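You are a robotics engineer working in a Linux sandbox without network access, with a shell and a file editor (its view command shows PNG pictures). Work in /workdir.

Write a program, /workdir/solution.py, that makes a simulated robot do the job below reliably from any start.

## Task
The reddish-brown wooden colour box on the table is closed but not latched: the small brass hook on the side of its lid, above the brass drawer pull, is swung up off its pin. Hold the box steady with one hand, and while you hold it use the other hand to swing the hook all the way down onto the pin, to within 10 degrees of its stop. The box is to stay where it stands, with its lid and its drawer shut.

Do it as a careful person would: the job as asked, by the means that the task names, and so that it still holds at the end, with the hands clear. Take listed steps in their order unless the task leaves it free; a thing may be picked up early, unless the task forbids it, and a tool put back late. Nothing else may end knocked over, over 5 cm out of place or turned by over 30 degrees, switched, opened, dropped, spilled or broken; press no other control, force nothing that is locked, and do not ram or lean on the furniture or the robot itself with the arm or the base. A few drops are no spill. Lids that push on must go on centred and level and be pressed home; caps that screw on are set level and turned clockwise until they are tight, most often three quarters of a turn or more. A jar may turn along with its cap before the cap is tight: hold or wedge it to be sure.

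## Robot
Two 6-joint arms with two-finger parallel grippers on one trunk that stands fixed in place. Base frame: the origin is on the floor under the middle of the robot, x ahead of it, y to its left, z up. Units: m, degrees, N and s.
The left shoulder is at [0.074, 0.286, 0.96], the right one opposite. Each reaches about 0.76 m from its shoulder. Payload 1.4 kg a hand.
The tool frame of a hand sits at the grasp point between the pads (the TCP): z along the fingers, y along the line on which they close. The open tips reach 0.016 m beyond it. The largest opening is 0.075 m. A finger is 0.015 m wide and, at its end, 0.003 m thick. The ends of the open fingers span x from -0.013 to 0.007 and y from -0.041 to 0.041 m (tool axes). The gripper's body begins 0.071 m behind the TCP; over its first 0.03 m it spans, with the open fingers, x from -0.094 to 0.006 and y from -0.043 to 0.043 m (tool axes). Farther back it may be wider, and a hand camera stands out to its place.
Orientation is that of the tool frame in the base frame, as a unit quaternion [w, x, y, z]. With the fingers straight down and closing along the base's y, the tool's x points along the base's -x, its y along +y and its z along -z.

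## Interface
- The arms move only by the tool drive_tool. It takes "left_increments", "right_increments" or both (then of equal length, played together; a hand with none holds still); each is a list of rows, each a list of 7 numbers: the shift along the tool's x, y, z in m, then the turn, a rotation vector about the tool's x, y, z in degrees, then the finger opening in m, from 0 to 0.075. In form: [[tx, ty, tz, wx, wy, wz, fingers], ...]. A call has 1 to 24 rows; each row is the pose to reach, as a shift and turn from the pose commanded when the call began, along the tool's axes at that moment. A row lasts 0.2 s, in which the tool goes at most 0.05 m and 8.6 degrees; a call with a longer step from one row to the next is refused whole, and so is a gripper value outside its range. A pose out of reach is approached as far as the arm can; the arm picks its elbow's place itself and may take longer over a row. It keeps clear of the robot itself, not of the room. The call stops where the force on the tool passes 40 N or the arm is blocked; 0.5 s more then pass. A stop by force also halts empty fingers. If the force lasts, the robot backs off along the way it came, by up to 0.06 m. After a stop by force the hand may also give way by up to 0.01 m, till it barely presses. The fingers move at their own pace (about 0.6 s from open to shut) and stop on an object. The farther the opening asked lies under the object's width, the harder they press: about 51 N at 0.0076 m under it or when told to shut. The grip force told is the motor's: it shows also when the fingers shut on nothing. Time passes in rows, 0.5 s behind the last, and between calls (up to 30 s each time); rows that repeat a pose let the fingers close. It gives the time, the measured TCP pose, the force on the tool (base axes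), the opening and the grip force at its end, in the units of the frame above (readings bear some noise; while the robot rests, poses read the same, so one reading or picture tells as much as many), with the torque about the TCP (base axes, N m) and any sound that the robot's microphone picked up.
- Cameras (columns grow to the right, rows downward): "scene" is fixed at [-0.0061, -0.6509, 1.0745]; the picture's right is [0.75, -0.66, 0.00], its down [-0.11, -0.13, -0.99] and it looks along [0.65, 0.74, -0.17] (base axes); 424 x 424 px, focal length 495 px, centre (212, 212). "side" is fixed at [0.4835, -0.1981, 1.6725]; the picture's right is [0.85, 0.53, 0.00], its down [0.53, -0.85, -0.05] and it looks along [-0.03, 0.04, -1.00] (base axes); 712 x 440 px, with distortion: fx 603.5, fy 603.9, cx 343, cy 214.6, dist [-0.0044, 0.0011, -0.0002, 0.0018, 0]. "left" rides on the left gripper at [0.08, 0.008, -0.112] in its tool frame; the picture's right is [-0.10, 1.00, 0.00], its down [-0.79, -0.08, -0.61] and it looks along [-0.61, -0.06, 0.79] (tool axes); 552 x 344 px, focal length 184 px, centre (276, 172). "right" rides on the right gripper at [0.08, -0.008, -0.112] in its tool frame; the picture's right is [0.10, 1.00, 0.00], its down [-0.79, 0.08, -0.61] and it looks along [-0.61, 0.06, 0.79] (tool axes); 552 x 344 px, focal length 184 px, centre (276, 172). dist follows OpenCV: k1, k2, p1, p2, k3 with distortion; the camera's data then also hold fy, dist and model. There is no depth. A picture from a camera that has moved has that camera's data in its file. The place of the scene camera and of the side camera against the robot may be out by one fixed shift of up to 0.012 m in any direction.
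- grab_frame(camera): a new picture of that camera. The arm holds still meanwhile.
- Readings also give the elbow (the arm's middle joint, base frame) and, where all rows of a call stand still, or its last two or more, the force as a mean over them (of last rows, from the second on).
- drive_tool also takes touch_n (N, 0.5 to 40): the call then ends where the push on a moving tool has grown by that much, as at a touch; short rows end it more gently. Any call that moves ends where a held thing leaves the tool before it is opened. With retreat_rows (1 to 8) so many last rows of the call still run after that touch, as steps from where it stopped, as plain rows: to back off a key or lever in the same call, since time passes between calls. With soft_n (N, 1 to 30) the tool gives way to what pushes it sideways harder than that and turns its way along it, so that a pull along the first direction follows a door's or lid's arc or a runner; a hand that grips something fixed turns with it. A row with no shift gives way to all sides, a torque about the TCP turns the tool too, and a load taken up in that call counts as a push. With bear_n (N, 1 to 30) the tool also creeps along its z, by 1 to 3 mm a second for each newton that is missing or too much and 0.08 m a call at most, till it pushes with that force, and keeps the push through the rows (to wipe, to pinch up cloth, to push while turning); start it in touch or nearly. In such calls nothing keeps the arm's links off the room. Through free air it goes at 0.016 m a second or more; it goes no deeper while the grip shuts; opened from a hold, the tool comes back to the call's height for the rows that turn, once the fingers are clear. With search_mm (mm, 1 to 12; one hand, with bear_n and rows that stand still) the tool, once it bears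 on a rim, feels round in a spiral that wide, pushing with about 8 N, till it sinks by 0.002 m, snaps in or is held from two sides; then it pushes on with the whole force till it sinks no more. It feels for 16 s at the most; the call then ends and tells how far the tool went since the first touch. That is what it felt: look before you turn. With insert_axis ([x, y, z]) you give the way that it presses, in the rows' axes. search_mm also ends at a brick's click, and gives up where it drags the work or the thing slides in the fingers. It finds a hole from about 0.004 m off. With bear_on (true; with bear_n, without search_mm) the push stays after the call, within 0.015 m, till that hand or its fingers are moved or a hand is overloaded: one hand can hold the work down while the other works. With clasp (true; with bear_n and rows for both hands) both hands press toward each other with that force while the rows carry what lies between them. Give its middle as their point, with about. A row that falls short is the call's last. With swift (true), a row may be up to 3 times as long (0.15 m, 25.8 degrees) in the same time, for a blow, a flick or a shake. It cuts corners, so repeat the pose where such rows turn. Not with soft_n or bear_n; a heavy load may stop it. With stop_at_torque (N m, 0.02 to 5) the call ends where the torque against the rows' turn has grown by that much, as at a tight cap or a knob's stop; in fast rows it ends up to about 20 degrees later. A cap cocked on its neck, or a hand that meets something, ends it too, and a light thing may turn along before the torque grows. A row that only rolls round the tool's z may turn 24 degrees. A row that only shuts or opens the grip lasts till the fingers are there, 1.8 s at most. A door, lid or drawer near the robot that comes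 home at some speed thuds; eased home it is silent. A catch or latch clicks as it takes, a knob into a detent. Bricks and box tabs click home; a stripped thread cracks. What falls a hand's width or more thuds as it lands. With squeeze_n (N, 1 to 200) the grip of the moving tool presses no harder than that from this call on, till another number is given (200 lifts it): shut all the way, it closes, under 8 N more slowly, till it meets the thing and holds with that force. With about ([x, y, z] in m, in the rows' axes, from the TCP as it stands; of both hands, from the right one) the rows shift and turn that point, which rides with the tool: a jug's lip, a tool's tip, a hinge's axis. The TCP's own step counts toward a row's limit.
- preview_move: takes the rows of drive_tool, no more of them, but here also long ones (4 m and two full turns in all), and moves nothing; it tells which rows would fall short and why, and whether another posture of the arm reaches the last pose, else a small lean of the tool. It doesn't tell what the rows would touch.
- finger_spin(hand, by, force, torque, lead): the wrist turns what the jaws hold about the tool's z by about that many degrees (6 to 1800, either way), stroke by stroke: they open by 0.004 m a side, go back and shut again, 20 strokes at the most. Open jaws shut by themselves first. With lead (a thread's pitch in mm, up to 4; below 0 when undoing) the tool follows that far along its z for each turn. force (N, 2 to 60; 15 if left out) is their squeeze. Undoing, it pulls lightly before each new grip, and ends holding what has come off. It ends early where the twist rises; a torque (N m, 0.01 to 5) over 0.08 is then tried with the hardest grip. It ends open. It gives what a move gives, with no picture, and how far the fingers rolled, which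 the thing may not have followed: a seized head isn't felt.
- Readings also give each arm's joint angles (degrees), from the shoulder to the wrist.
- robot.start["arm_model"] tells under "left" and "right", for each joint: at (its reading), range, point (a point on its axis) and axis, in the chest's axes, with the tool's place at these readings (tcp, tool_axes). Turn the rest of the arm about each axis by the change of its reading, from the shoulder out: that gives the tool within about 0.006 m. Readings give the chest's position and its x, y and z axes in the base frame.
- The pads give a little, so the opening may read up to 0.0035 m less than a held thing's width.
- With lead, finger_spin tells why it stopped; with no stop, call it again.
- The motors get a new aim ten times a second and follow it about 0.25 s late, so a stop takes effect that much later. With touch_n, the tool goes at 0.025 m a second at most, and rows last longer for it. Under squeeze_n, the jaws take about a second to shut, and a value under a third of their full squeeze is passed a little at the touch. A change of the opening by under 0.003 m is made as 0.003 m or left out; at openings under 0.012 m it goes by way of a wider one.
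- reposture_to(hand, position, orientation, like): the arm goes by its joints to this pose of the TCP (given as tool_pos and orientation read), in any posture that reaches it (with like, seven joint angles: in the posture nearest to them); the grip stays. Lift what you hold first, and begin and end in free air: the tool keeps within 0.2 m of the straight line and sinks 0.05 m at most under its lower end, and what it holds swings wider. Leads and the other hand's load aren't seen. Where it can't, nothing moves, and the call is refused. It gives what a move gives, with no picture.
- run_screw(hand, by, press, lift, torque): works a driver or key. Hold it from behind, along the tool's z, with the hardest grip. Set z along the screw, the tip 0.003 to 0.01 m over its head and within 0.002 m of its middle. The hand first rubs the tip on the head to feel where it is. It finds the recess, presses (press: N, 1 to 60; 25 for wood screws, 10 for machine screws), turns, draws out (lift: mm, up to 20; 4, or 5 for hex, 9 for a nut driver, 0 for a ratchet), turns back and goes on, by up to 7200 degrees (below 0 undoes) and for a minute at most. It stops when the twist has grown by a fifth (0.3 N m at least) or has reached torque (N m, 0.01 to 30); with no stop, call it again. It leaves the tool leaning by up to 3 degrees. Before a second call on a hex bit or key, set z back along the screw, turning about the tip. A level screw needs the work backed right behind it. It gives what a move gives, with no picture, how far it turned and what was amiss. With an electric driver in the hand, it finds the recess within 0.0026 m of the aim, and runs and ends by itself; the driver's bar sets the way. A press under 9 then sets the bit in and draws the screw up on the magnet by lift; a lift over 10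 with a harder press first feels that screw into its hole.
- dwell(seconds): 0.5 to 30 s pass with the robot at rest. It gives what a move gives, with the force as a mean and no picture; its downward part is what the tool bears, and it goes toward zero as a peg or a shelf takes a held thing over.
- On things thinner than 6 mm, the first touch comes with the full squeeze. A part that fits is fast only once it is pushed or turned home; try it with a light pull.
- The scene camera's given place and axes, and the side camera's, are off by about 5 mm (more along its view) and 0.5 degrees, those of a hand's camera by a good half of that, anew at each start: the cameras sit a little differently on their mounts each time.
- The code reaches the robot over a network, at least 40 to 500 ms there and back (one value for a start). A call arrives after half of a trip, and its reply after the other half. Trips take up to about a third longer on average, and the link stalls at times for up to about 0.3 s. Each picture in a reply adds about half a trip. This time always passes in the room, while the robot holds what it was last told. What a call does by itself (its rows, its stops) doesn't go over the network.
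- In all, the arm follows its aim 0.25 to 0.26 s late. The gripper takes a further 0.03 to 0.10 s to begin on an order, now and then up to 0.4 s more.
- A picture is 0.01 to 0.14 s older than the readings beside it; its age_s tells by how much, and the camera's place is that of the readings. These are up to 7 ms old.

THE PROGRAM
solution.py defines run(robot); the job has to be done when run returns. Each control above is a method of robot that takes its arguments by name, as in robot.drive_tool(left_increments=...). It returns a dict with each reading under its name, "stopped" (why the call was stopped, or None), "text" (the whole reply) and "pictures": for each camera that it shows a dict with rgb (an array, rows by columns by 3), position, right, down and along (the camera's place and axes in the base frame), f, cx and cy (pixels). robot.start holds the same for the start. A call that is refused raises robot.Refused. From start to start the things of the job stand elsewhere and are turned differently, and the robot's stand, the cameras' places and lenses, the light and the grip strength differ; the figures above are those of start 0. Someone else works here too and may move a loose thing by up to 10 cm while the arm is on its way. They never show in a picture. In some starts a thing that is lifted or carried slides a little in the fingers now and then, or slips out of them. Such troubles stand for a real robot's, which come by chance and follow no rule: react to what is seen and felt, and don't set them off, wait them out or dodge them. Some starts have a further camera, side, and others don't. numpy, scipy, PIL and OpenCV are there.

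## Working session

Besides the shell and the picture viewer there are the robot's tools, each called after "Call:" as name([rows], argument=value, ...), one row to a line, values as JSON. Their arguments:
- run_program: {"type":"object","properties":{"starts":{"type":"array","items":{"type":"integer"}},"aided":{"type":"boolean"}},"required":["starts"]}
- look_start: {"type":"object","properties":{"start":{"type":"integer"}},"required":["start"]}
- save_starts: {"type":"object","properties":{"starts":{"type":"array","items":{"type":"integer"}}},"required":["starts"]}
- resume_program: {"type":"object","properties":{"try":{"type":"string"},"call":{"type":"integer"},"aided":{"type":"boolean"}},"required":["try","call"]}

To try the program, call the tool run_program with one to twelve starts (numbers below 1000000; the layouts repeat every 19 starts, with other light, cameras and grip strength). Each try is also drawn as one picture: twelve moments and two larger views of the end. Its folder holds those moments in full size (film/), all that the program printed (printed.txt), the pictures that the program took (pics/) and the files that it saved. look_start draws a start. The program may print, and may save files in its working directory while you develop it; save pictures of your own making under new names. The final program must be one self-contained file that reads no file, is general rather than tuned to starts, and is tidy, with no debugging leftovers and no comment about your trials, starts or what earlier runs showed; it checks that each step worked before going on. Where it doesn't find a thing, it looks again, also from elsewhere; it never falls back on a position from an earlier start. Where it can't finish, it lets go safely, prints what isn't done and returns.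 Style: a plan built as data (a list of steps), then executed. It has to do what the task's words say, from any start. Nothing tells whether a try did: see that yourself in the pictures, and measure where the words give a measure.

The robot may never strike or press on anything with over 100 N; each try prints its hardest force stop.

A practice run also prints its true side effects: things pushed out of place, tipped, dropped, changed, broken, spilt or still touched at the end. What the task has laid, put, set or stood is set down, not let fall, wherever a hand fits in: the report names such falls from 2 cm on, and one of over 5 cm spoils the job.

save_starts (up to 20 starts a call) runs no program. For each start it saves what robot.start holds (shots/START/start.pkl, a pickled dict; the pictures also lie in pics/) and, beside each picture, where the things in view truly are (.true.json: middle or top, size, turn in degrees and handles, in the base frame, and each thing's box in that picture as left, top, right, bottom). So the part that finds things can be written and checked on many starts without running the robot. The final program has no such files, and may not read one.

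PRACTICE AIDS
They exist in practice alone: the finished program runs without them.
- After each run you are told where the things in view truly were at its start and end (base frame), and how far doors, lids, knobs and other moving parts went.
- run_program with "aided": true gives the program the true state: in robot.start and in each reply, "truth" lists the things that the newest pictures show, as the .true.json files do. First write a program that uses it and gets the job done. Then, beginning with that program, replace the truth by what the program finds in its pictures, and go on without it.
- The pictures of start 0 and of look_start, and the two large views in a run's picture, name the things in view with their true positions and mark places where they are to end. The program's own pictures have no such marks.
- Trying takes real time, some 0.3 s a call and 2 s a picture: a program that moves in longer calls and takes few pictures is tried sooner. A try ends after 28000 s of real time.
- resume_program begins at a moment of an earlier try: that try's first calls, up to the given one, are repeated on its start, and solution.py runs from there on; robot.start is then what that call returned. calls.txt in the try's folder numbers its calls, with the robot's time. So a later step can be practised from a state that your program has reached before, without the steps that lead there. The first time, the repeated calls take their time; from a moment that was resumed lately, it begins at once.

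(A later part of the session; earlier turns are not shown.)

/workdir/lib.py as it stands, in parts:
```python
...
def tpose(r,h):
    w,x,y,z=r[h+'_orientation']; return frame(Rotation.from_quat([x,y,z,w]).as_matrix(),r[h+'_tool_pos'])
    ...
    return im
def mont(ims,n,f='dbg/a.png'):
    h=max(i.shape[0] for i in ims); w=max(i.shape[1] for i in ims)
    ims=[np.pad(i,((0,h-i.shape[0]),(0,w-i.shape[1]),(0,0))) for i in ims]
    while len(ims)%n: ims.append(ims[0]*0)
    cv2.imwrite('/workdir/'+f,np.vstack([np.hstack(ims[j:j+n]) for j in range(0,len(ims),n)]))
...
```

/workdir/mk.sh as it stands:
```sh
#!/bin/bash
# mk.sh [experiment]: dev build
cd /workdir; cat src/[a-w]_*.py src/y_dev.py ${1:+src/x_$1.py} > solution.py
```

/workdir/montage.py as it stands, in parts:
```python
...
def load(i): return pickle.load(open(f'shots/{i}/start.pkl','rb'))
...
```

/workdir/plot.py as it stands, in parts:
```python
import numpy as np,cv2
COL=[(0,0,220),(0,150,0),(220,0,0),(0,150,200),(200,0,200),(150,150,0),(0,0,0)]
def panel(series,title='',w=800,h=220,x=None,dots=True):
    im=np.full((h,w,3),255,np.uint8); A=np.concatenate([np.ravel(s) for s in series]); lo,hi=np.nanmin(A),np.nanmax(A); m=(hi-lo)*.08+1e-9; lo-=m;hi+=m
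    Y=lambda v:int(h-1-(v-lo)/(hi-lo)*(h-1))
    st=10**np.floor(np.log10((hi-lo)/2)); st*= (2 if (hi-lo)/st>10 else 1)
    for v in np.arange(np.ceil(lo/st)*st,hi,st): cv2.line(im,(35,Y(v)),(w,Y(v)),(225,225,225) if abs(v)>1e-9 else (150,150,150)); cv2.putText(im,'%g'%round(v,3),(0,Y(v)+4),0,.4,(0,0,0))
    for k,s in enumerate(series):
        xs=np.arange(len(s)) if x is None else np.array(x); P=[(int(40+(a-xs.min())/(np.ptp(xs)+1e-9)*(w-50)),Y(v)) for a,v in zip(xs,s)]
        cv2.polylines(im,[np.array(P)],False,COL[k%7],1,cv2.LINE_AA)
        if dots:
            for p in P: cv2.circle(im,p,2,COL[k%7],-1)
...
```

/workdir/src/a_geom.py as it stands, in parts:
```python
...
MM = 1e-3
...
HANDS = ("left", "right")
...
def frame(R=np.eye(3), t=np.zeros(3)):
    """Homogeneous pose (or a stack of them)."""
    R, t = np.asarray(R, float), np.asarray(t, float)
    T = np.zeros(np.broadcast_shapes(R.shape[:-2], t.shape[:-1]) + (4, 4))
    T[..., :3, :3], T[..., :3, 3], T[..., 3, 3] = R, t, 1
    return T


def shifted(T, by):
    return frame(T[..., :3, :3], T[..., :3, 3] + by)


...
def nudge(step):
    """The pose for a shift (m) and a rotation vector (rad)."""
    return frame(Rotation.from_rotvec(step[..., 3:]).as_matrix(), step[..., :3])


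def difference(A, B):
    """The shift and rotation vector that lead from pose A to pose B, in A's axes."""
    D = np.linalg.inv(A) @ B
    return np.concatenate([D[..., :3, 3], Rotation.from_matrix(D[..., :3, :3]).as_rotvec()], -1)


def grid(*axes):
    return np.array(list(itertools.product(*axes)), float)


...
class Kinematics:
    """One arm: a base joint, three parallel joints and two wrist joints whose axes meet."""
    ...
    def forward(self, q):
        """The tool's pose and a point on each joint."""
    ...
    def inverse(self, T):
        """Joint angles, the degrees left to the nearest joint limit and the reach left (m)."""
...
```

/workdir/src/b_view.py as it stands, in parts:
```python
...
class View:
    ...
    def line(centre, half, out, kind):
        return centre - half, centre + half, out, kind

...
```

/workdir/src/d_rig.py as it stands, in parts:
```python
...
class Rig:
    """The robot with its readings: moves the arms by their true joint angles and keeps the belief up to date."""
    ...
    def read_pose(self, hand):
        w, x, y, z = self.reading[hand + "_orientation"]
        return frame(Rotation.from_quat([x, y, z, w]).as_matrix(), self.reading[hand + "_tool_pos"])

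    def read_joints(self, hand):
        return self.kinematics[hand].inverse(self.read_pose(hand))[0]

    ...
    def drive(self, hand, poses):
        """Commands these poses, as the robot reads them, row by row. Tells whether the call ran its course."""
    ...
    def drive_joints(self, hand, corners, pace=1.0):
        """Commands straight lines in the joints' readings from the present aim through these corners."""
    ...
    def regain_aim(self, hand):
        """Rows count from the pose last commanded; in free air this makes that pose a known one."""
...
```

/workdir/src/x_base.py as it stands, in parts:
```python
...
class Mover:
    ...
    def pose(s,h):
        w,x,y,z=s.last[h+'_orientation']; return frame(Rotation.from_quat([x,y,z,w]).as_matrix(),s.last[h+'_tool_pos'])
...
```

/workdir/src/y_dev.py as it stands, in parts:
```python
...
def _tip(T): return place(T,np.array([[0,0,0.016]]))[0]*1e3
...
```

```bash
cd /workdir; cat > t23.py <<'E'
from lib import *
run=sys.argv[1]; L=pickle.load(open(f'runs/{run}/log.pkl','rb')); st=L[0][2]; h=sys.argv[2]
K=Kinematics(st,h); last=st; aim=tpose(st,h)
def cam(p): return frame(np.stack([p[k] for k in ('right','down','along')],1),p['position'])
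M=np.linalg.inv(tpose(st,h))@cam(st['pictures'][h])
for i,(n,kw,r) in enumerate(L):
    if n=='grab_frame':
        if kw['camera']==h and int(sys.argv[3])<=i<=int(sys.argv[4]):
            T=cam(r['pictures'][h])@np.linalg.inv(M); T=frame(Rotation.from_matrix(T[:3,:3]).as_matrix(),T[:3,3])
            print('     pic drift',(T[:3,3]-tpose(last,h)[:3,3])*1e3,K.inverse(T)[0]-K.inverse(tpose(last,h))[0])
    elif h+'_tool_pos' in r:
        t0=last['time']; last=r
        if n=='reposture_to' and kw['hand']==h: aim=frame(Rotation.from_quat(np.roll(kw['orientation'],-1)).as_matrix(),kw['position'])
        if h+'_increments' in kw:
            rows=np.array(kw[h+'_increments']); a=rows[-1]; aim=aim@nudge(np.r_[a[:3],np.radians(a[3:6])])
            if int(sys.argv[3])<=i<=int(sys.argv[4]):
                q,_,re=K.inverse(tpose(r,h)); qa,_,ra=K.inverse(aim)
                print(i,len(rows),'%.1f'%(r['time']-t0),'q',q,'rd',np.array(r[h+'_joint angles'])[[0,1,3,4,5,6]]-q,'aim',qa[1:4],'lag',(qa-q)[1:4],'reach %.1f %.1f'%(re*1e3,ra*1e3), [k for k in r if 'reach' in k or 'short' in k])
E
python3 t23.py 012_start3 right 60 92
```

```text
60 3 1.8 q [13.72 79.71 39.5   4.32 62.18 69.42] rd [-0.02 -0.01  0.1  -0.02  0.02  0.08] aim [80.2  40.02  3.88] lag [ 0.5   0.52 -0.43] reach 13.0 13.5 []
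     pic drift [ 0.32 -0.67  1.54] [-0.07 -0.14 -0.05  0.19 -0.07 -0.02]
62 3 1.8 q [13.65 79.67 40.32  3.48 62.12 69.54] rd [-0.05 -0.07  0.18 -0.08 -0.02 -0.04] aim [80.94 40.02  3.65] lag [ 1.27 -0.3   0.17] reach 13.8 13.5 []
     pic drift [ 0.28 -0.71  1.47] [-0.07 -0.18  0.03  0.13 -0.05 -0.11]
64 3 1.7 q [13.67 80.49 39.71  3.49 62.1  69.61] rd [ 0.03 -0.09  0.09 -0.09 -0.   -0.01] aim [81.91 38.65  3.88] lag [ 1.43 -1.07  0.38] reach 13.2 12.1 []
     pic drift [ 0.58 -0.7   1.69] [-0.07 -0.11 -0.18  0.26 -0.02 -0.12]
66 3 1.4 q [13.64 81.92 37.69  4.07 61.83 69.5 ] rd [-0.04 -0.02  0.11  0.03 -0.03  0.  ] aim [83.12 37.17  3.95] lag [ 1.2  -0.52 -0.11] reach 11.2 10.7 []
     pic drift [ 0.39 -0.83  1.43] [-0.08 -0.14 -0.06  0.21 -0.04 -0.11]
68 3 1.8 q [13.67 83.24 36.38  4.28 61.9  69.5 ] rd [-0.07  0.06 -0.08  0.02 -0.1   0.  ] aim [84.08 36.04  4.05] lag [ 0.84 -0.34 -0.23] reach 10.0 9.7 []
     pic drift [ 0.62 -0.71  1.29] [-0.09  0.1  -0.49  0.41 -0.13 -0.08]
70 3 1.7 q [13.6  84.45 34.03  4.95 61.48 69.48] rd [-0.   -0.25  0.47 -0.25  0.12  0.02] aim [84.08 35.31  4.05] lag [-0.37  1.28 -0.9 ] reach 8.1 9.1 []
     pic drift [ 0.28 -0.64  1.28] [-0.06 -0.2   0.1   0.1   0.   -0.08]
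72 3 1.7 q [13.82 84.56 34.43  5.02 62.09 69.46] rd [-0.02 -0.06  0.17 -0.22 -0.09  0.04] aim [86.02 32.28  6.25] lag [ 1.47 -2.15  1.24] reach 8.4 6.7 []
     pic drift [ 0.42 -0.52  1.59] [-0.08 -0.07 -0.15  0.15 -0.14 -0.08]
74 3 1.7 q [13.9  86.31 31.97  6.89 61.7  69.5 ] rd [-0.   -0.11  0.23 -0.09 -0.    0.  ] aim [86.72 30.97  7.26] lag [ 0.4  -0.99  0.37] reach 6.5 5.8 []
     pic drift [ 0.41 -0.79  1.11] [-0.08 -0.06 -0.17  0.25 -0.05 -0.14]
76 4 1.9 q [13.92 89.24 25.8   9.67 61.9  69.48] rd [-0.02 -0.04  0.1   0.03 -0.1  -0.08] aim [87.96 27.14  8.6 ] lag [-1.28  1.34 -1.08] reach 2.9 3.5 []
     pic drift [ 0.89 -0.23  2.74] [-0.05  0.07 -0.65  0.37 -0.11 -0.17]
78 5 2.2 q [14.08 88.71 22.73 10.27 62.06 69.48] rd [ 0.02  0.19 -0.43  0.33 -0.06 -0.08] aim [87.39 25.1   9.22] lag [-1.33  2.37 -1.04] reach 1.6 2.5 []
     pic drift [-0.32 -0.85 -0.54] [-0.08  0.34 -0.81  0.81 -0.12 -0.2 ]
82 3 8.0 q [14.18 84.76 28.96  6.07 62.78 70.09] rd [ 0.02 -0.16  0.24 -0.07  0.02  0.01] aim [86.41 27.26  7.58] lag [ 1.66 -1.69  1.51] reach 4.5 3.6 []
     pic drift [-0.29 -1.06  0.51] [-0.08 -0.39  0.55  0.03 -0.   -0.1 ]
86 4 8.9 q [14.32 87.48 26.66  8.33 62.96 70.06] rd [-0.02 -0.08  0.14 -0.23 -0.06  0.04] aim [87.   28.83  6.74] lag [-0.49  2.17 -1.58] reach 3.3 4.5 []
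     pic drift [ 0.44 -0.62  1.32] [-0.07 -0.06 -0.12  0.11 -0.08 -0.09]
88 5 2.0 q [13.36 82.26 36.87  3.4  62.22 69.67] rd [ 0.04 -0.16  0.33 -0.2  -0.02  0.03] aim [82.38 35.41  3.98] lag [ 0.13 -1.46  0.59] reach 10.5 9.2 []
89 4 1.4 q [13.64 82.9  35.3   4.21 62.09 69.39] rd [-0.04 -0.3   0.6  -0.41  0.01  0.01] aim [84.08 34.31  4.98] lag [ 1.19 -0.99  0.77] reach 9.1 8.3 []
90 10 2.6 q [13.35 77.01 36.31 10.36 62.47 69.22] rd [-0.05 -0.11  0.19 -0.06  0.03 -0.02] aim [75.8  36.34 10.77] lag [-1.21  0.03  0.41] reach 10.0 10.0 []
91 24 6.0 q [ 13.49  75.93  39.82 -17.17  39.56 -17.91] rd [ 0.01 -0.23  0.38 -0.13  0.14  0.01] aim [ 76.91  40.18 -17.52] lag [ 0.98  0.35 -0.35] reach 13.3 13.7 []
92 10 2.6 q [ 13.43  76.75  44.72 -26.53  31.33 -44.85] rd [-0.03 -0.05  0.18 -0.17 -0.03  0.15] aim [ 77.64  45.19 -27.05] lag [ 0.89  0.47 -0.52] reach 18.7 19.3 []
```

```bash
cd /workdir; cat > t24.py <<'E'
from lib import *
import matplotlib; matplotlib.use('Agg'); import matplotlib.pyplot as plt
D=[]
for run in sorted(glob.glob('runs/01[012]_*')):
    try: L=pickle.load(open(f'{run}/log.pkl','rb'))
    except: continue
    st=L[0][2]
    for h in HANDS:
        K=Kinematics(st,h); aim=None; last=st
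        for i,(n,kw,r) in enumerate(L):
            if n=='grab_frame' or h+'_tool_pos' not in r: continue
            if n=='reposture_to' and kw['hand']==h: aim=frame(Rotation.from_quat(np.roll(kw['orientation'],-1)).as_matrix(),kw['position'])
            if r.get('stopped'): aim=None
            if h+'_increments' in kw and aim is not None:
                a0=aim; a=np.array(kw[h+'_increments'])[-1]; aim=aim@nudge(np.r_[a[:3],np.radians(a[3:6])])
                J=[0,1,3,4,5,6]; q=np.array(r[h+'_joint angles'])[J]; q0=np.array(last[h+'_joint angles'])[J]
                qa,_,re=K.inverse(aim); qp=K.inverse(tpose(r,h))[0]
                D.append(dict(run=run,i=i,h=h,q=q,q0=q0,qa=qa,qa0=K.inverse(a0)[0],qp=qp,reach=re,rows=len(kw[h+'_increments']),F=r[h+'_force'],op=a[6],jac=difference(K.forward(q)[0],K.forward(q+0.01*np.eye(6))[0]).T/0.01,T=K.forward(q)[0],Tr=tpose(r,h)))
            last=r
pickle.dump(D,open('dbg/D.pkl','wb')); print(len(D))
q=np.array([d['q'] for d in D]); q0=np.array([d['q0'] for d in D]); qa=np.array([d['qa'] for d in D]); re=np.array([d['reach'] for d in D])*1e3
lag=qa-q; dq=q-q0; ok=(abs(lag[:,3])<2.2)&(abs(lag).sum(1)<7)
e=np.array([difference(d['T'],d['Tr']) for d in D]); print('pose-fk',e[:,:3].std(0)*1e3,np.degrees(e[:,3:].std(0)))
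fig,ax=plt.subplots(2,3,figsize=(15,9))
for j in range(6):
    a=ax.flat[j]; a.scatter(np.clip(dq[ok,j],-3,3),lag[ok,j],c=np.clip(re[ok],0,40),s=6,cmap='jet'); a.set_title(f'J{j+1}'); a.grid(); a.set_ylim(-2.5,2.5)
plt.tight_layout(); plt.savefig('dbg/a.png',dpi=80)
E
python3 t24.py
```

```text
Traceback (most recent call last):
  File "/workdir/t24.py", line 2, in <module>
    import matplotlib; matplotlib.use('Agg'); import matplotlib.pyplot as plt
    ^^^^^^^^^^^^^^^^^
ModuleNotFoundError: No module named 'matplotlib'
```

View /workdir/dbg/a.png

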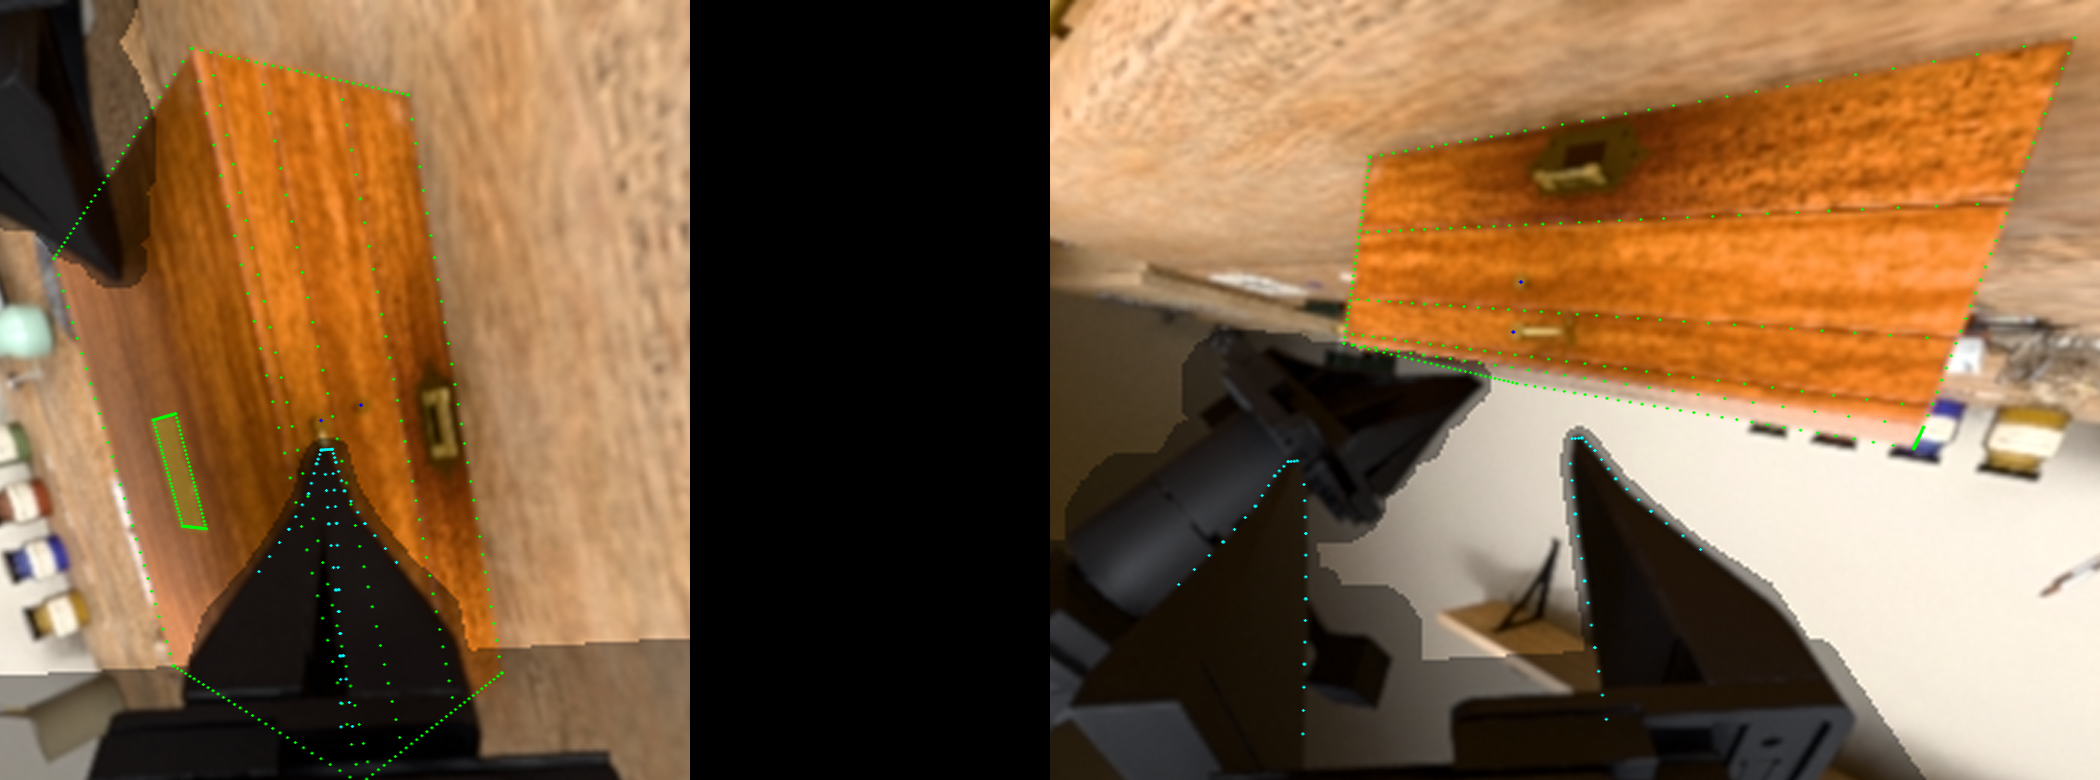

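```bash
cd /workdir; cat plot.py | head -30; python3 - <<'E'
s=open('/workdir/t24.py').read()
s=s.replace("import matplotlib; matplotlib.use('Agg'); import matplotlib.pyplot as plt\n","from sc import scatter\n")
s=s[:s.index("fig,ax=")]+"mont([scatter(np.clip(dq[ok,j],-3,3),lag[ok,j],(-3.2,3.2),(-2.5,2.5),np.clip(re[ok]/40,0,1),f'J{j+1}') for j in range(6)],3)\n"
open('/workdir/t24.py','w').write(s)
open('/workdir/sc.py','w').write('''import numpy as np,cv2
def scatter(x,y,xl,yl,c=None,title='',W=440,H=340):
    im=np.full((H,W,3),255,np.uint8); P=lambda a,b:(int((a-xl[0])/(xl[1]-xl[0])*(W-1)),int((yl[1]-b)/(yl[1]-yl[0])*(H-1)))
    def ticks(l):
        s=10**np.floor(np.log10((l[1]-l[0])/3)); s*=[k for k in (0.5,1,2,5) if (l[1]-l[0])/(s*k)<=10][0]; return np.arange(np.ceil(l[0]/s)*s,l[1],s)
    for t in ticks(xl): cv2.line(im,P(t,yl[0]),P(t,yl[1]),(215,)*3); cv2.putText(im,'%g'%round(t,4),(P(t,0)[0]+2,H-4),0,.35,(0,0,0))
    for t in ticks(yl): cv2.line(im,P(xl[0],t),P(xl[1],t),(215,)*3); cv2.putText(im,'%g'%round(t,4),(2,P(0,t)[1]-2),0,.35,(0,0,0))
    col=np.zeros((len(x),3)) if c is None else cv2.applyColorMap((np.asarray(c)*255).astype(np.uint8)[:,None],cv2.COLORMAP_JET)[:,0]
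    for a,b,k in zip(x,y,col): cv2.circle(im,P(a,b),2,tuple(int(v) for v in k),-1)
    cv2.putText(im,title,(40,15),0,.5,(0,0,0)); cv2.rectangle(im,(0,0),(W-1,H-1),(0,0,0)); return im
''')
E
python3 t24.py
```

```text
import numpy as np,cv2
COL=[(0,0,220),(0,150,0),(220,0,0),(0,150,200),(200,0,200),(150,150,0),(0,0,0)]
def panel(series,title='',w=800,h=220,x=None,dots=True):
    im=np.full((h,w,3),255,np.uint8); A=np.concatenate([np.ravel(s) for s in series]); lo,hi=np.nanmin(A),np.nanmax(A); m=(hi-lo)*.08+1e-9; lo-=m;hi+=m
    Y=lambda v:int(h-1-(v-lo)/(hi-lo)*(h-1))
    st=10**np.floor(np.log10((hi-lo)/2)); st*= (2 if (hi-lo)/st>10 else 1)
    for v in np.arange(np.ceil(lo/st)*st,hi,st): cv2.line(im,(35,Y(v)),(w,Y(v)),(225,225,225) if abs(v)>1e-9 else (150,150,150)); cv2.putText(im,'%g'%round(v,3),(0,Y(v)+4),0,.4,(0,0,0))
    for k,s in enumerate(series):
        xs=np.arange(len(s)) if x is None else np.array(x); P=[(int(40+(a-xs.min())/(np.ptp(xs)+1e-9)*(w-50)),Y(v)) for a,v in zip(xs,s)]
        cv2.polylines(im,[np.array(P)],False,COL[k%7],1,cv2.LINE_AA)
        if dots:
            for p in P: cv2.circle(im,p,2,COL[k%7],-1)
    cv2.putText(im,title,(45,14),0,.5,(0,0,0)); cv2.rectangle(im,(0,0),(w-1,h-1),(0,0,0)); return im
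1071
pose-fk [0.36 0.35 0.26] [0.06 0.06 0.06]
```

View /workdir/dbg/a.png

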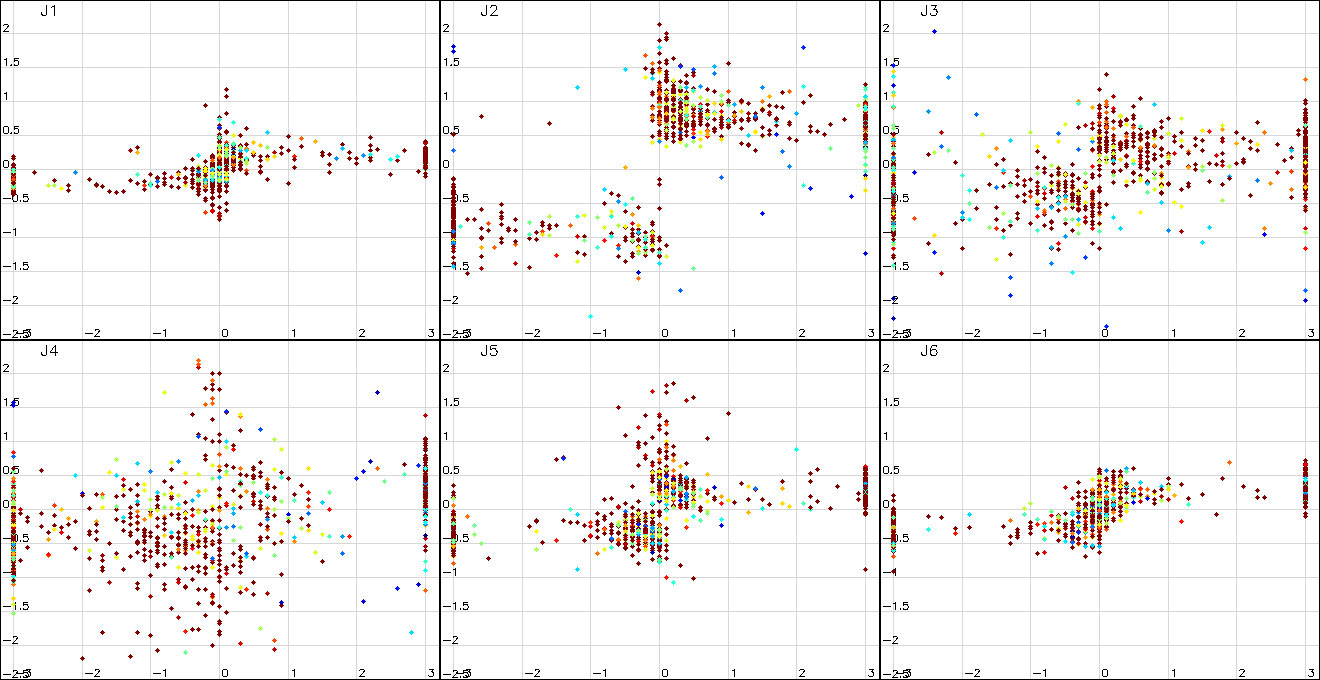

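```bash
cd /workdir; sed -i "s/F=r\[h+'_force'\]/F=r[h+'_force'],Q=r[h+'_torque']/" t24.py; python3 t24.py >/dev/null; cat > t25.py <<'E'
from lib import *
from sc import scatter
D=pickle.load(open('dbg/D.pkl','rb'))
A=lambda k:np.array([d[k] for d in D])
q,q0,qa,re=A('q'),A('q0'),A('qa'),A('reach')*1e3; lag=qa-q
R=A('T')[:,:3,:3]; W=np.c_[np.einsum('nji,nj->ni',R,A('F')),np.einsum('nji,nj->ni',R,A('Q'))]
tau=-np.einsum('nij,ni->nj',A('jac'),W)*180/np.pi
K=np.radians([90,90,90,10,10,10]); lf=tau/K
ok=(abs(lag[:,3])<2.2)&(abs(lag).sum(1)<7); dq=q-q0
d=lag-lf; print(d[ok].mean(0),d[ok].std(0)); print(np.corrcoef(d[ok].T))
mont([scatter(lf[ok,j],lag[ok,j],(-2.5,2.5),(-2.5,2.5),np.clip(re[ok]/40,0,1),f'J{j+1} lag vs lead from force') for j in (1,2,3)]+[scatter(np.clip(dq[ok,j],-3,3),lf[ok,j],(-3.2,3.2),(-2.5,2.5),np.clip(re[ok]/40,0,1),f'J{j+1} force lead vs dq') for j in (1,2,3)],3)
E
python3 t25.py
```

```text
[ 0.06  0.17 -0.01  0.57 -0.35  0.12] [0.38 0.75 0.72 5.15 2.1  0.77]
[[ 1.    0.4   0.33  0.49 -0.81  0.31]
 [ 0.4   1.    0.37  0.82 -0.47  0.05]
 [ 0.33  0.37  1.    0.68 -0.26  0.09]
 [ 0.49  0.82  0.68  1.   -0.49  0.06]
 [-0.81 -0.47 -0.26 -0.49  1.   -0.31]
 [ 0.31  0.05  0.09  0.06 -0.31  1.  ]]
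```

View /workdir/dbg/a.png

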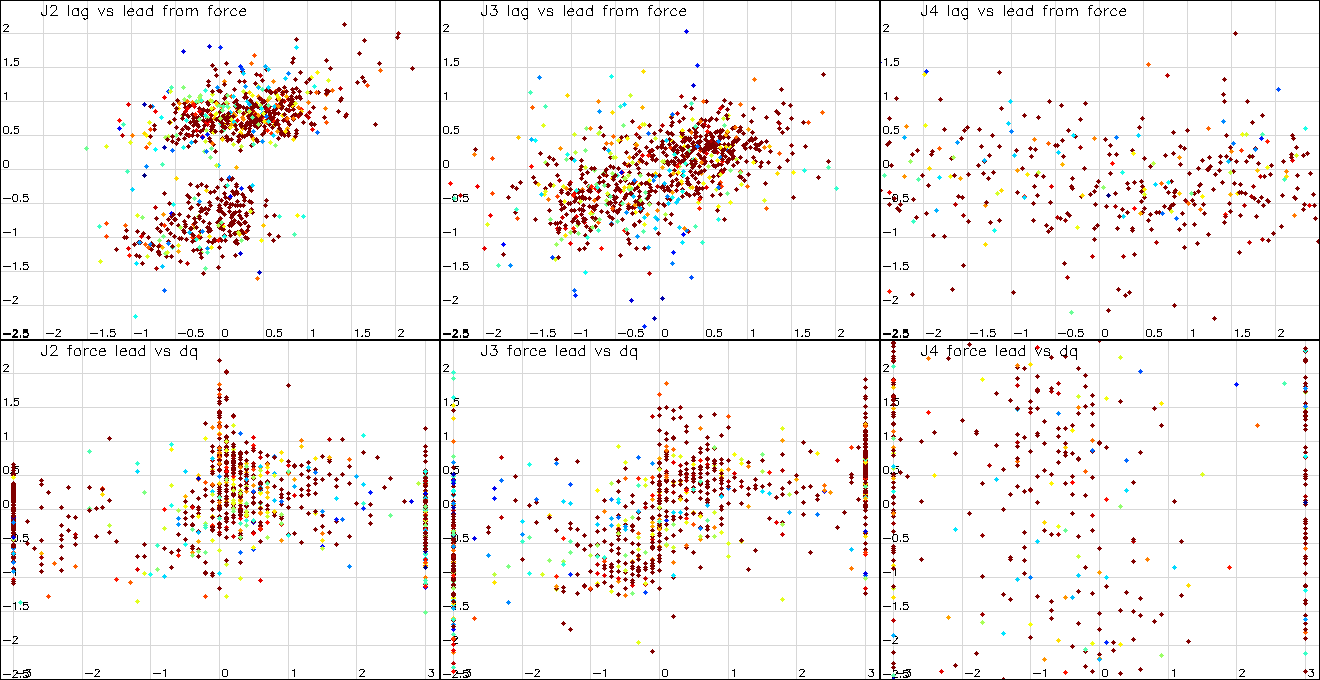

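```bash
cd /workdir; cat src/x_id.py; cat > src/x_ik.py <<'E'

def main(robot):
    rig=Rig(robot); h='right'; arm=rig.kinematics[h]; J=[0,1,3,4,5,6]; out=[]
    def go(q,tag,rows=3):
        rig.drive(h,arm.forward(np.tile(q,(rows,1)))[0]); out.append((tag,q.copy(),np.array(rig.reading[h+'_joint angles'])[J],rig.read_joints(h)))
    rig.regain_aim(h)
    for name,base in (('sing',np.array([-10,62,33,20,40,30.])),('reg',np.array([-10,35,80,10,40,30.]))):
        rig.drive_joints(h,base); n=np.array([0,1,-2,1,0,0.])
        for k in range(3): go(base,name+' rep')
        for s in np.r_[0.25:2.1:0.25,1.75:-2.1:-0.25,-1.75:0.1:0.25]: go(base+s*n,name+' null')
        for k in range(2): go(base+0*n,name+' rep',10)
        for s in np.r_[0.25:2.1:0.25,1.75:-2.1:-0.25]: go(base+s*np.array([0,0,1,0,0,0.]),name+' j3')
    pickle.dump(out,open('out.pkl','wb'))
E
./mk.sh ik
```

```text
def main(robot):
    box=true_box(robot.start); M=Mover(robot); h='right'; K=M.K[h]
    g=(90,36,10) if box[0,1]>0.9 else (-90,36,20)
    T=box@frame(orient(*g),[0,FACE-0.04,0.075])
    M.op[h]=0; M.joint_move(h,shifted(T,[0,0,0.05]))
    x,y,z,w=Rotation.from_matrix(T[:3,:3]).as_quat()
    M.last=robot.reposture_to(hand=h,position=T[:3,3].tolist(),orientation=[w,x,y,z])
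    cmd=T; rec=[]
    def step(d,n=1,pic=False):
        nonlocal cmd
        new=shifted(cmd,box[:3,:3]@np.array(d)*MM); e=difference(cmd,new)
        M.last=robot.drive_tool(**{h+'_increments':[[*map(float,e[:3]*k/n),0,0,0,0] for k in range(1,n+1)]}); cmd=new
        rec.append((cmd,M.last))
        if pic: robot.grab_frame(camera=h)
    step([0,0,0],pic=True)
    for k in range(3): M.last=robot.dwell(seconds=1); rec.append((cmd,M.last))
    for ax in (Z,X,-Y):
        for sg,n in ((1,5),(-1,10),(1,5)):
            for k in range(n): step(ax*sg*4,pic=(k%5==4))
    M.last=robot.dwell(seconds=3); rec.append((cmd,M.last))
    pickle.dump(rec,open('rec.pkl','wb'))
```

Call:
run_program(starts=[3], aided=true)

```text
start 3: the program ran to its end; ended at 159 s after 126 calls; force stops 0; side effects: none; picture: runs/014_start3/film.png
truly, at the start (base frame, m): mahogany colour box middle [0.653, 0.054, 0.789], turned 30.0 degrees; brass hook middle [0.686, -0.014, 0.825], turned to 80.0 degrees (shut 0.0, open 80.0)
truly, at the end (base frame, m): mahogany colour box middle [0.653, 0.054, 0.789], turned 30.0 degrees; brass hook middle [0.686, -0.014, 0.825], turned to 80.0 degrees (shut 0.0, open 80.0); brass drawer pull middle [0.692, -0.015, 0.779], turned to 0.1 degrees (shut 0.0, open 85.0); colour box lid middle [0.652, 0.056, 0.832], turned to -0.0 degrees (shut 0.0, open 100.0); colour box drawer middle [0.661, 0.04, 0.771], slid to 0.0 (shut 0.0, open 0.11); trial card middle [0.865, -0.385, 0.761], turned -94.0 degrees; supply drawer middle [0.782, -0.35, 0.665], slid to 0.0 (shut 0.0, open 0.32); slate inkstone middle [0.95, -0.235, 0.77], turned -90.0 degrees
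truly, parts that move: brass hook turns from 0 (shut) to 80 (open) degrees: 80 at the start, 80 to 80 on the way, 80 at the end; brass drawer pull turns from 0 (shut) to 85 (open) degrees: 0.1 at the start, 0.1 to 0.1 on the way, 0.1 at the end; colour box lid turns from 0 (shut) to 100 (open) degrees: -0 at the start, -0 to -0 on the way, -0 at the end; colour box drawer slides from 0 (shut) to 110 (open) mm: 0 at the start, 0 to 0 on the way, 0 at the end; supply drawer slides from 0 (shut) to 320 (open) mm: 0 at the start, 0 to 0 on the way, 0 at the end; right ribbon tab turns from 0 (shut) to 50 (open) degrees: -1 at the start, -1 to -1 on the way, -1 at the end
```

```bash
cd /workdir; cat > t26.py <<'E'
from lib import *
from plot import panel
O=pickle.load(open(f'runs/{sys.argv[1]}/out.pkl','rb')); ims=[]
for j in (1,2,3):
  for name in ('sing','reg'):
    o=[e for e in O if e[0].startswith(name)]; a=np.array([e[1] for e in o]); q=np.array([e[2] for e in o]); p=np.array([e[3] for e in o])
    ims.append(panel([a[:,j]-a[0,j],q[:,j]-a[0,j],p[:,j]-a[0,j]],f'{name} J{j+1} aim(red) joint(green) pose(blue)',w=700,h=260))
mont(ims,2)
E
python3 t26.py 014_start3
```

```text
(no output)
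```

View /workdir/dbg/a.png

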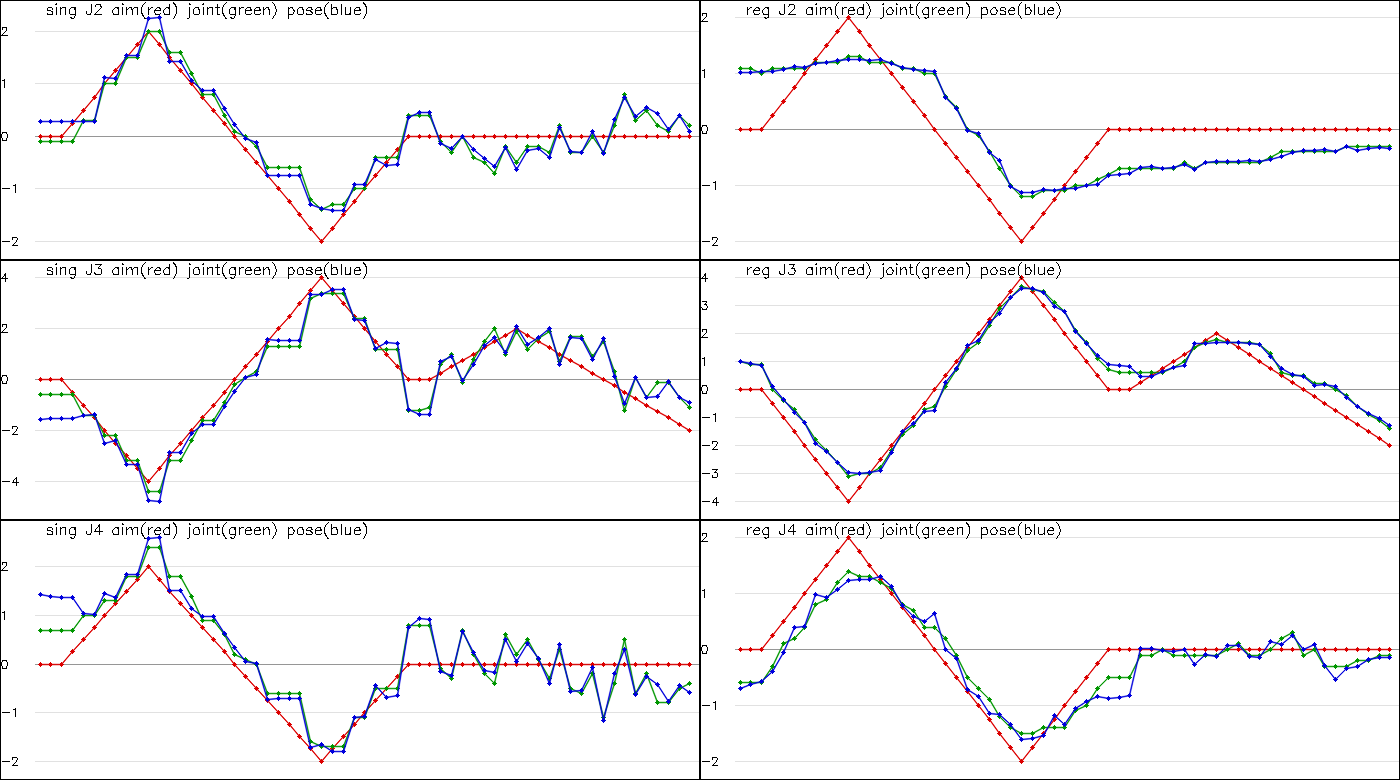

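```bash
cd /workdir; cat > src/x_dith.py <<'E'

def main(robot):
    rig=Rig(robot); h='right'; arm=rig.kinematics[h]; out=[]; rng=np.random.default_rng(1)
    rig.regain_aim(h); F=np.array([0.25,0.85,0.5,0.45,0.4,0.3])
    V={'lead':None,'none':[0,0,0],'slow1':[1,1,-1,-1,0,0],'slow1.3':[1.3,1.3,-1.1,-1.1,.9,.9,-.7,-.7,.4,0],'fast1.5':[1.5,-1.5,1.3,-1.2,1.0,-.8,.6,-.3,0],'fast2.2':[1.8,-2.2,2,-1.8,1.6,-1.4,1.1,-.8,.4,0]}
    for name,base in (('sing',np.array([-10,62,33,20,40,30.])),('mid',np.array([-10,50,52,20,55,30.])),('reg',np.array([-10,35,80,10,40,30.]))):
        rig.drive_joints(h,base); T0=arm.forward(base)[0]
        offs=rng.uniform(-3,3,(12,3))*MM
        for v,pat in V.items():
            for o in offs:
                T=shifted(T0,o); goal=arm.inverse(T)[0]
                if pat is None:
                    need=goal-rig.read_joints(h); qs=np.tile(goal+np.where(need>0,rig.FRICTION[1],rig.FRICTION[0]),(3,1))
                else: qs=goal+np.outer(pat,F)
                rig.drive(h,arm.forward(qs)[0])
                out.append((name,v,(_tip(rig.read_pose(h))-_tip(T)),rig.read_joints(h)-goal))
    pickle.dump(out,open('out.pkl','wb'))
E
./mk.sh dith; cat > t27.py <<'E'
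from lib import *
O=pickle.load(open(f'runs/{sys.argv[1]}/out.pkl','rb'))
for key in dict.fromkeys(o[:2] for o in O):
    e=np.array([o[2] for o in O if o[:2]==key])[1:]; q=np.array([o[3] for o in O if o[:2]==key])[1:]
    print('%-5s %-8s'%key,'mean',e.mean(0),'sd',e.std(0),'qmean',q.mean(0),'qsd',q.std(0))
E
```

```text
(no output)
```

Call:
run_program(starts=[3], aided=true)

```text
start 3: the program crashed; ended at 117 s after 64 calls; force stops 0; side effects: none; picture: runs/015_start3/film.png
truly, at the start (base frame, m): mahogany colour box middle [0.653, 0.054, 0.789], turned 30.0 degrees; brass hook middle [0.686, -0.014, 0.825], turned to 80.0 degrees (shut 0.0, open 80.0)
truly, at the end (base frame, m): mahogany colour box middle [0.653, 0.054, 0.789], turned 30.0 degrees; brass hook middle [0.686, -0.014, 0.825], turned to 80.0 degrees (shut 0.0, open 80.0); trial card middle [0.865, -0.385, 0.761], turned -94.0 degrees; brass drawer pull middle [0.692, -0.015, 0.779], turned to 0.1 degrees (shut 0.0, open 85.0); slate inkstone middle [0.95, -0.235, 0.77], turned -90.0 degrees; supply drawer middle [0.782, -0.35, 0.665], slid to 0.0 (shut 0.0, open 0.32); colour box lid middle [0.652, 0.056, 0.832], turned to -0.0 degrees (shut 0.0, open 100.0); colour box drawer middle [0.661, 0.04, 0.771], slid to 0.0 (shut 0.0, open 0.11); soapstone seal middle [1.02, -0.36, 0.794], turned -82.0 degrees; quill pen middle [0.884, -0.011, 0.763], turned -91.0 degrees; brown pencil stub middle [0.896, -0.017, 0.762], turned -92.0 degrees; gilt ink stick middle [0.974, -0.096, 0.764], turned -90.0 degrees; fine red brush middle [0.909, -0.011, 0.761], turned -91.0 degrees; right ribbon tab middle [0.978, -0.084, 0.763], turned to -1.0 degrees (shut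 0.0, open 50.0); dip pen middle [0.925, -0.022, 0.764], turned -90.0 degrees; small presentation card middle [0.955, -0.51, 0.761], turned -84.0 degrees
truly, parts that move: brass hook turns from 0 (shut) to 80 (open) degrees: 80 at the start, 80 to 80 on the way, 80 at the end; brass drawer pull turns from 0 (shut) to 85 (open) degrees: 0.1 at the start, 0.1 to 0.1 on the way, 0.1 at the end; colour box lid turns from 0 (shut) to 100 (open) degrees: -0 at the start, -0 to -0 on the way, -0 at the end; colour box drawer slides from 0 (shut) to 110 (open) mm: 0 at the start, 0 to 0 on the way, 0 at the end; supply drawer slides from 0 (shut) to 320 (open) mm: 0 at the start, 0 to 0 on the way, 0 at the end; right ribbon tab turns from 0 (shut) to 50 (open) degrees: -1 at the start, -1 to -1 on the way, -1 at the end
Traceback (most recent call last):
  File "solution.py", line 1204, in run
    try: (globals().get('main') or _run)(REC)
         ~~~~~~~~~~~~~~~~~~~~~~~~~~~~~~~^^^^^
  File "solution.py", line 1220, in main
    rig.drive(h,arm.forward(qs)[0])
    ~~~~~~~~~^^^^^^^^^^^^^^^^^^^^^^
  File "solution.py", line 615, in drive
    self.reading = self.robot.drive_tool(**{hand + "_increments": rows.tolist()})
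                   ~~~~~~~~~~~~~~~~~~~~~^^^^^^^^^^^^^^^^^^^^^^^^^^^^^^^^^^^^^^^^^
  File "solution.py", line 1151, in f
    r=getattr(s._r,n)(**kw); s.log.append((n,kw,r)); s.note_truth(r); return r
Refused: row 2 steps farther than a row can; nothing moved
```

```bash
cd /workdir; python3 t27.py 015_start3
```

```text
Traceback (most recent call last):
  File "/workdir/t27.py", line 2, in <module>
    O=pickle.load(open(f'runs/{sys.argv[1]}/out.pkl','rb'))
                  ~~~~^^^^^^^^^^^^^^^^^^^^^^^^^^^^^^^^^^^^
FileNotFoundError: [Errno 2] No such file or directory: 'runs/015_start3/out.pkl'
```

```bash
cd /workdir; sed -i "s/'fast2.2':\[[^]]*\]/'fast1.1':[1.1,-1.1,1.1,-1,.9,-.8,.7,-.5,.3,0]/" src/x_dith.py; ./mk.sh dith
```

```text
(no output)
```

Call:
run_program(starts=[3], aided=true)

```text
start 3: the program ran to its end; ended at 434 s after 221 calls; force stops 0; side effects: none; picture: runs/016_start3/film.png
truly, at the start (base frame, m): mahogany colour box middle [0.653, 0.054, 0.789], turned 30.0 degrees; brass hook middle [0.686, -0.014, 0.825], turned to 80.0 degrees (shut 0.0, open 80.0)
truly, at the end (base frame, m): mahogany colour box middle [0.653, 0.054, 0.789], turned 30.0 degrees; brass hook middle [0.686, -0.014, 0.825], turned to 80.0 degrees (shut 0.0, open 80.0); brass drawer pull middle [0.692, -0.015, 0.779], turned to 0.1 degrees (shut 0.0, open 85.0); colour box lid middle [0.652, 0.056, 0.832], turned to -0.0 degrees (shut 0.0, open 100.0); colour box drawer middle [0.661, 0.04, 0.771], slid to 0.0 (shut 0.0, open 0.11); trial card middle [0.865, -0.385, 0.761], turned -94.0 degrees; supply drawer middle [0.782, -0.35, 0.665], slid to 0.0 (shut 0.0, open 0.32); slate inkstone middle [0.95, -0.235, 0.77],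 turned -90.0 degrees; quill pen middle [0.884, -0.011, 0.763], turned -91.0 degrees
truly, parts that move: brass hook turns from 0 (shut) to 80 (open) degrees: 80 at the start, 80 to 80 on the way, 80 at the end; brass drawer pull turns from 0 (shut) to 85 (open) degrees: 0.1 at the start, 0.1 to 0.1 on the way, 0.1 at the end; colour box lid turns from 0 (shut) to 100 (open) degrees: -0 at the start, -0 to -0 on the way, -0 at the end; colour box drawer slides from 0 (shut) to 110 (open) mm: 0 at the start, 0 to 0 on the way, 0 at the end; supply drawer slides from 0 (shut) to 320 (open) mm: 0 at the start, 0 to 0 on the way, 0 at the end; right ribbon tab turns from 0 (shut) to 50 (open) degrees: -1 at the start, -1 to -1 on the way, -1 at the end; embosser lever turns from 0 (shut) to 50 (open) degrees: -0 at the start, -0 to -0 on the way, -0 at the end
```

```bash
cd /workdir; python3 t27.py 016_start3
```

```text
sing  lead     mean [-0.39  0.51 -2.58] sd [0.92 0.98 6.  ] qmean [ 0.04  0.08  0.25 -0.02  0.01 -0.  ] qsd [0.09 1.32 2.08 1.49 0.15 0.27]
sing  none     mean [-0.11  0.02  1.18] sd [0.49 0.62 3.52] qmean [ 0.04  0.02 -0.44  0.53  0.19 -0.15] qsd [0.07 0.31 0.92 0.61 0.13 0.11]
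sing  slow1    mean [ 0.05  0.35 -0.65] sd [0.72 0.68 2.55] qmean [ 0.02  0.35 -0.59  0.37 -0.1  -0.07] qsd [0.07 0.46 1.22 0.71 0.13 0.22]
sing  slow1.3  mean [0.34 0.62 0.03] sd [0.39 0.43 2.51] qmean [ 0.05  0.19 -0.32  0.03 -0.02  0.09] qsd [0.05 0.39 0.94 0.64 0.14 0.12]
sing  fast1.5  mean [ 0.31  0.2  -1.23] sd [0.38 0.36 2.91] qmean [ 0.04  0.01  0.19 -0.14  0.15  0.04] qsd [0.02 0.38 0.94 0.54 0.16 0.1 ]
sing  fast1.1  mean [ 0.5   0.46 -1.5 ] sd [0.52 0.53 2.24] qmean [ 0.04  0.32 -0.3   0.03 -0.    0.07] qsd [0.05 0.51 0.87 0.63 0.16 0.07]
mid   lead     mean [0.36 0.58 0.11] sd [0.6  0.65 3.26] qmean [ 0.07  0.23 -0.52  0.41  0.06  0.01] qsd [0.07 0.2  0.59 0.57 0.21 0.15]
mid   none     mean [ 0.12  0.32 -1.82] sd [1.04 0.72 3.65] qmean [-0.02  0.24 -0.05 -0.07 -0.23 -0.04] qsd [0.1  0.49 0.39 0.2  0.16 0.1 ]
mid   slow1    mean [ 0.84  0.22 -0.97] sd [0.56 0.58 2.27] qmean [ 0.01  0.37 -0.43  0.08 -0.12 -0.08] qsd [0.08 0.29 0.26 0.18 0.13 0.15]
mid   slow1.3  mean [ 0.4   0.12 -2.48] sd [0.53 0.63 1.86] qmean [ 0.01  0.36 -0.22  0.1  -0.06 -0.02] qsd [0.06 0.11 0.32 0.24 0.18 0.11]
mid   fast1.5  mean [ 0.48 -0.15 -2.37] sd [0.39 0.66 0.99] qmean [ 0.02  0.26 -0.08 -0.01  0.1  -0.03] qsd [0.06 0.17 0.32 0.32 0.15 0.09]
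mid   fast1.1  mean [ 0.41 -0.13 -3.69] sd [0.57 0.38 1.52] qmean [ 0.03  0.38 -0.12  0.11  0.15 -0.03] qsd [0.04 0.14 0.27 0.27 0.11 0.09]
reg   lead     mean [ 0.56 -0.04 -1.08] sd [0.7  1.03 2.1 ] qmean [ 0.02  0.16 -0.04 -0.12  0.06  0.  ] qsd [0.11 0.11 0.31 0.42 0.12 0.17]
reg   none     mean [ 0.62 -0.02 -2.47] sd [1.46 0.74 2.03] qmean [ 0.04  0.23  0.09 -0.21  0.18  0.05] qsd [0.1  0.4  0.5  0.24 0.13 0.15]
reg   slow1    mean [ 0.55  0.22 -2.06] sd [0.59 0.3  2.15] qmean [ 0.02  0.33 -0.11 -0.07 -0.07 -0.06] qsd [0.05 0.19 0.24 0.35 0.1  0.14]
reg   slow1.3  mean [ 0.57  0.33 -3.36] sd [0.58 0.6  0.73] qmean [ 0.06  0.4  -0.04 -0.06  0.08  0.03] qsd [0.08 0.12 0.14 0.24 0.14 0.13]
reg   fast1.5  mean [ 0.77  0.83 -2.23] sd [0.56 0.51 0.87] qmean [ 0.13  0.26  0.04 -0.24  0.18  0.13] qsd [0.04 0.14 0.27 0.26 0.18 0.13]
reg   fast1.1  mean [ 0.68  0.72 -2.86] sd [0.37 0.45 1.07] qmean [ 0.1   0.33  0.04 -0.25  0.09  0.1 ] qsd [0.05 0.12 0.15 0.32 0.17 0.17]
```

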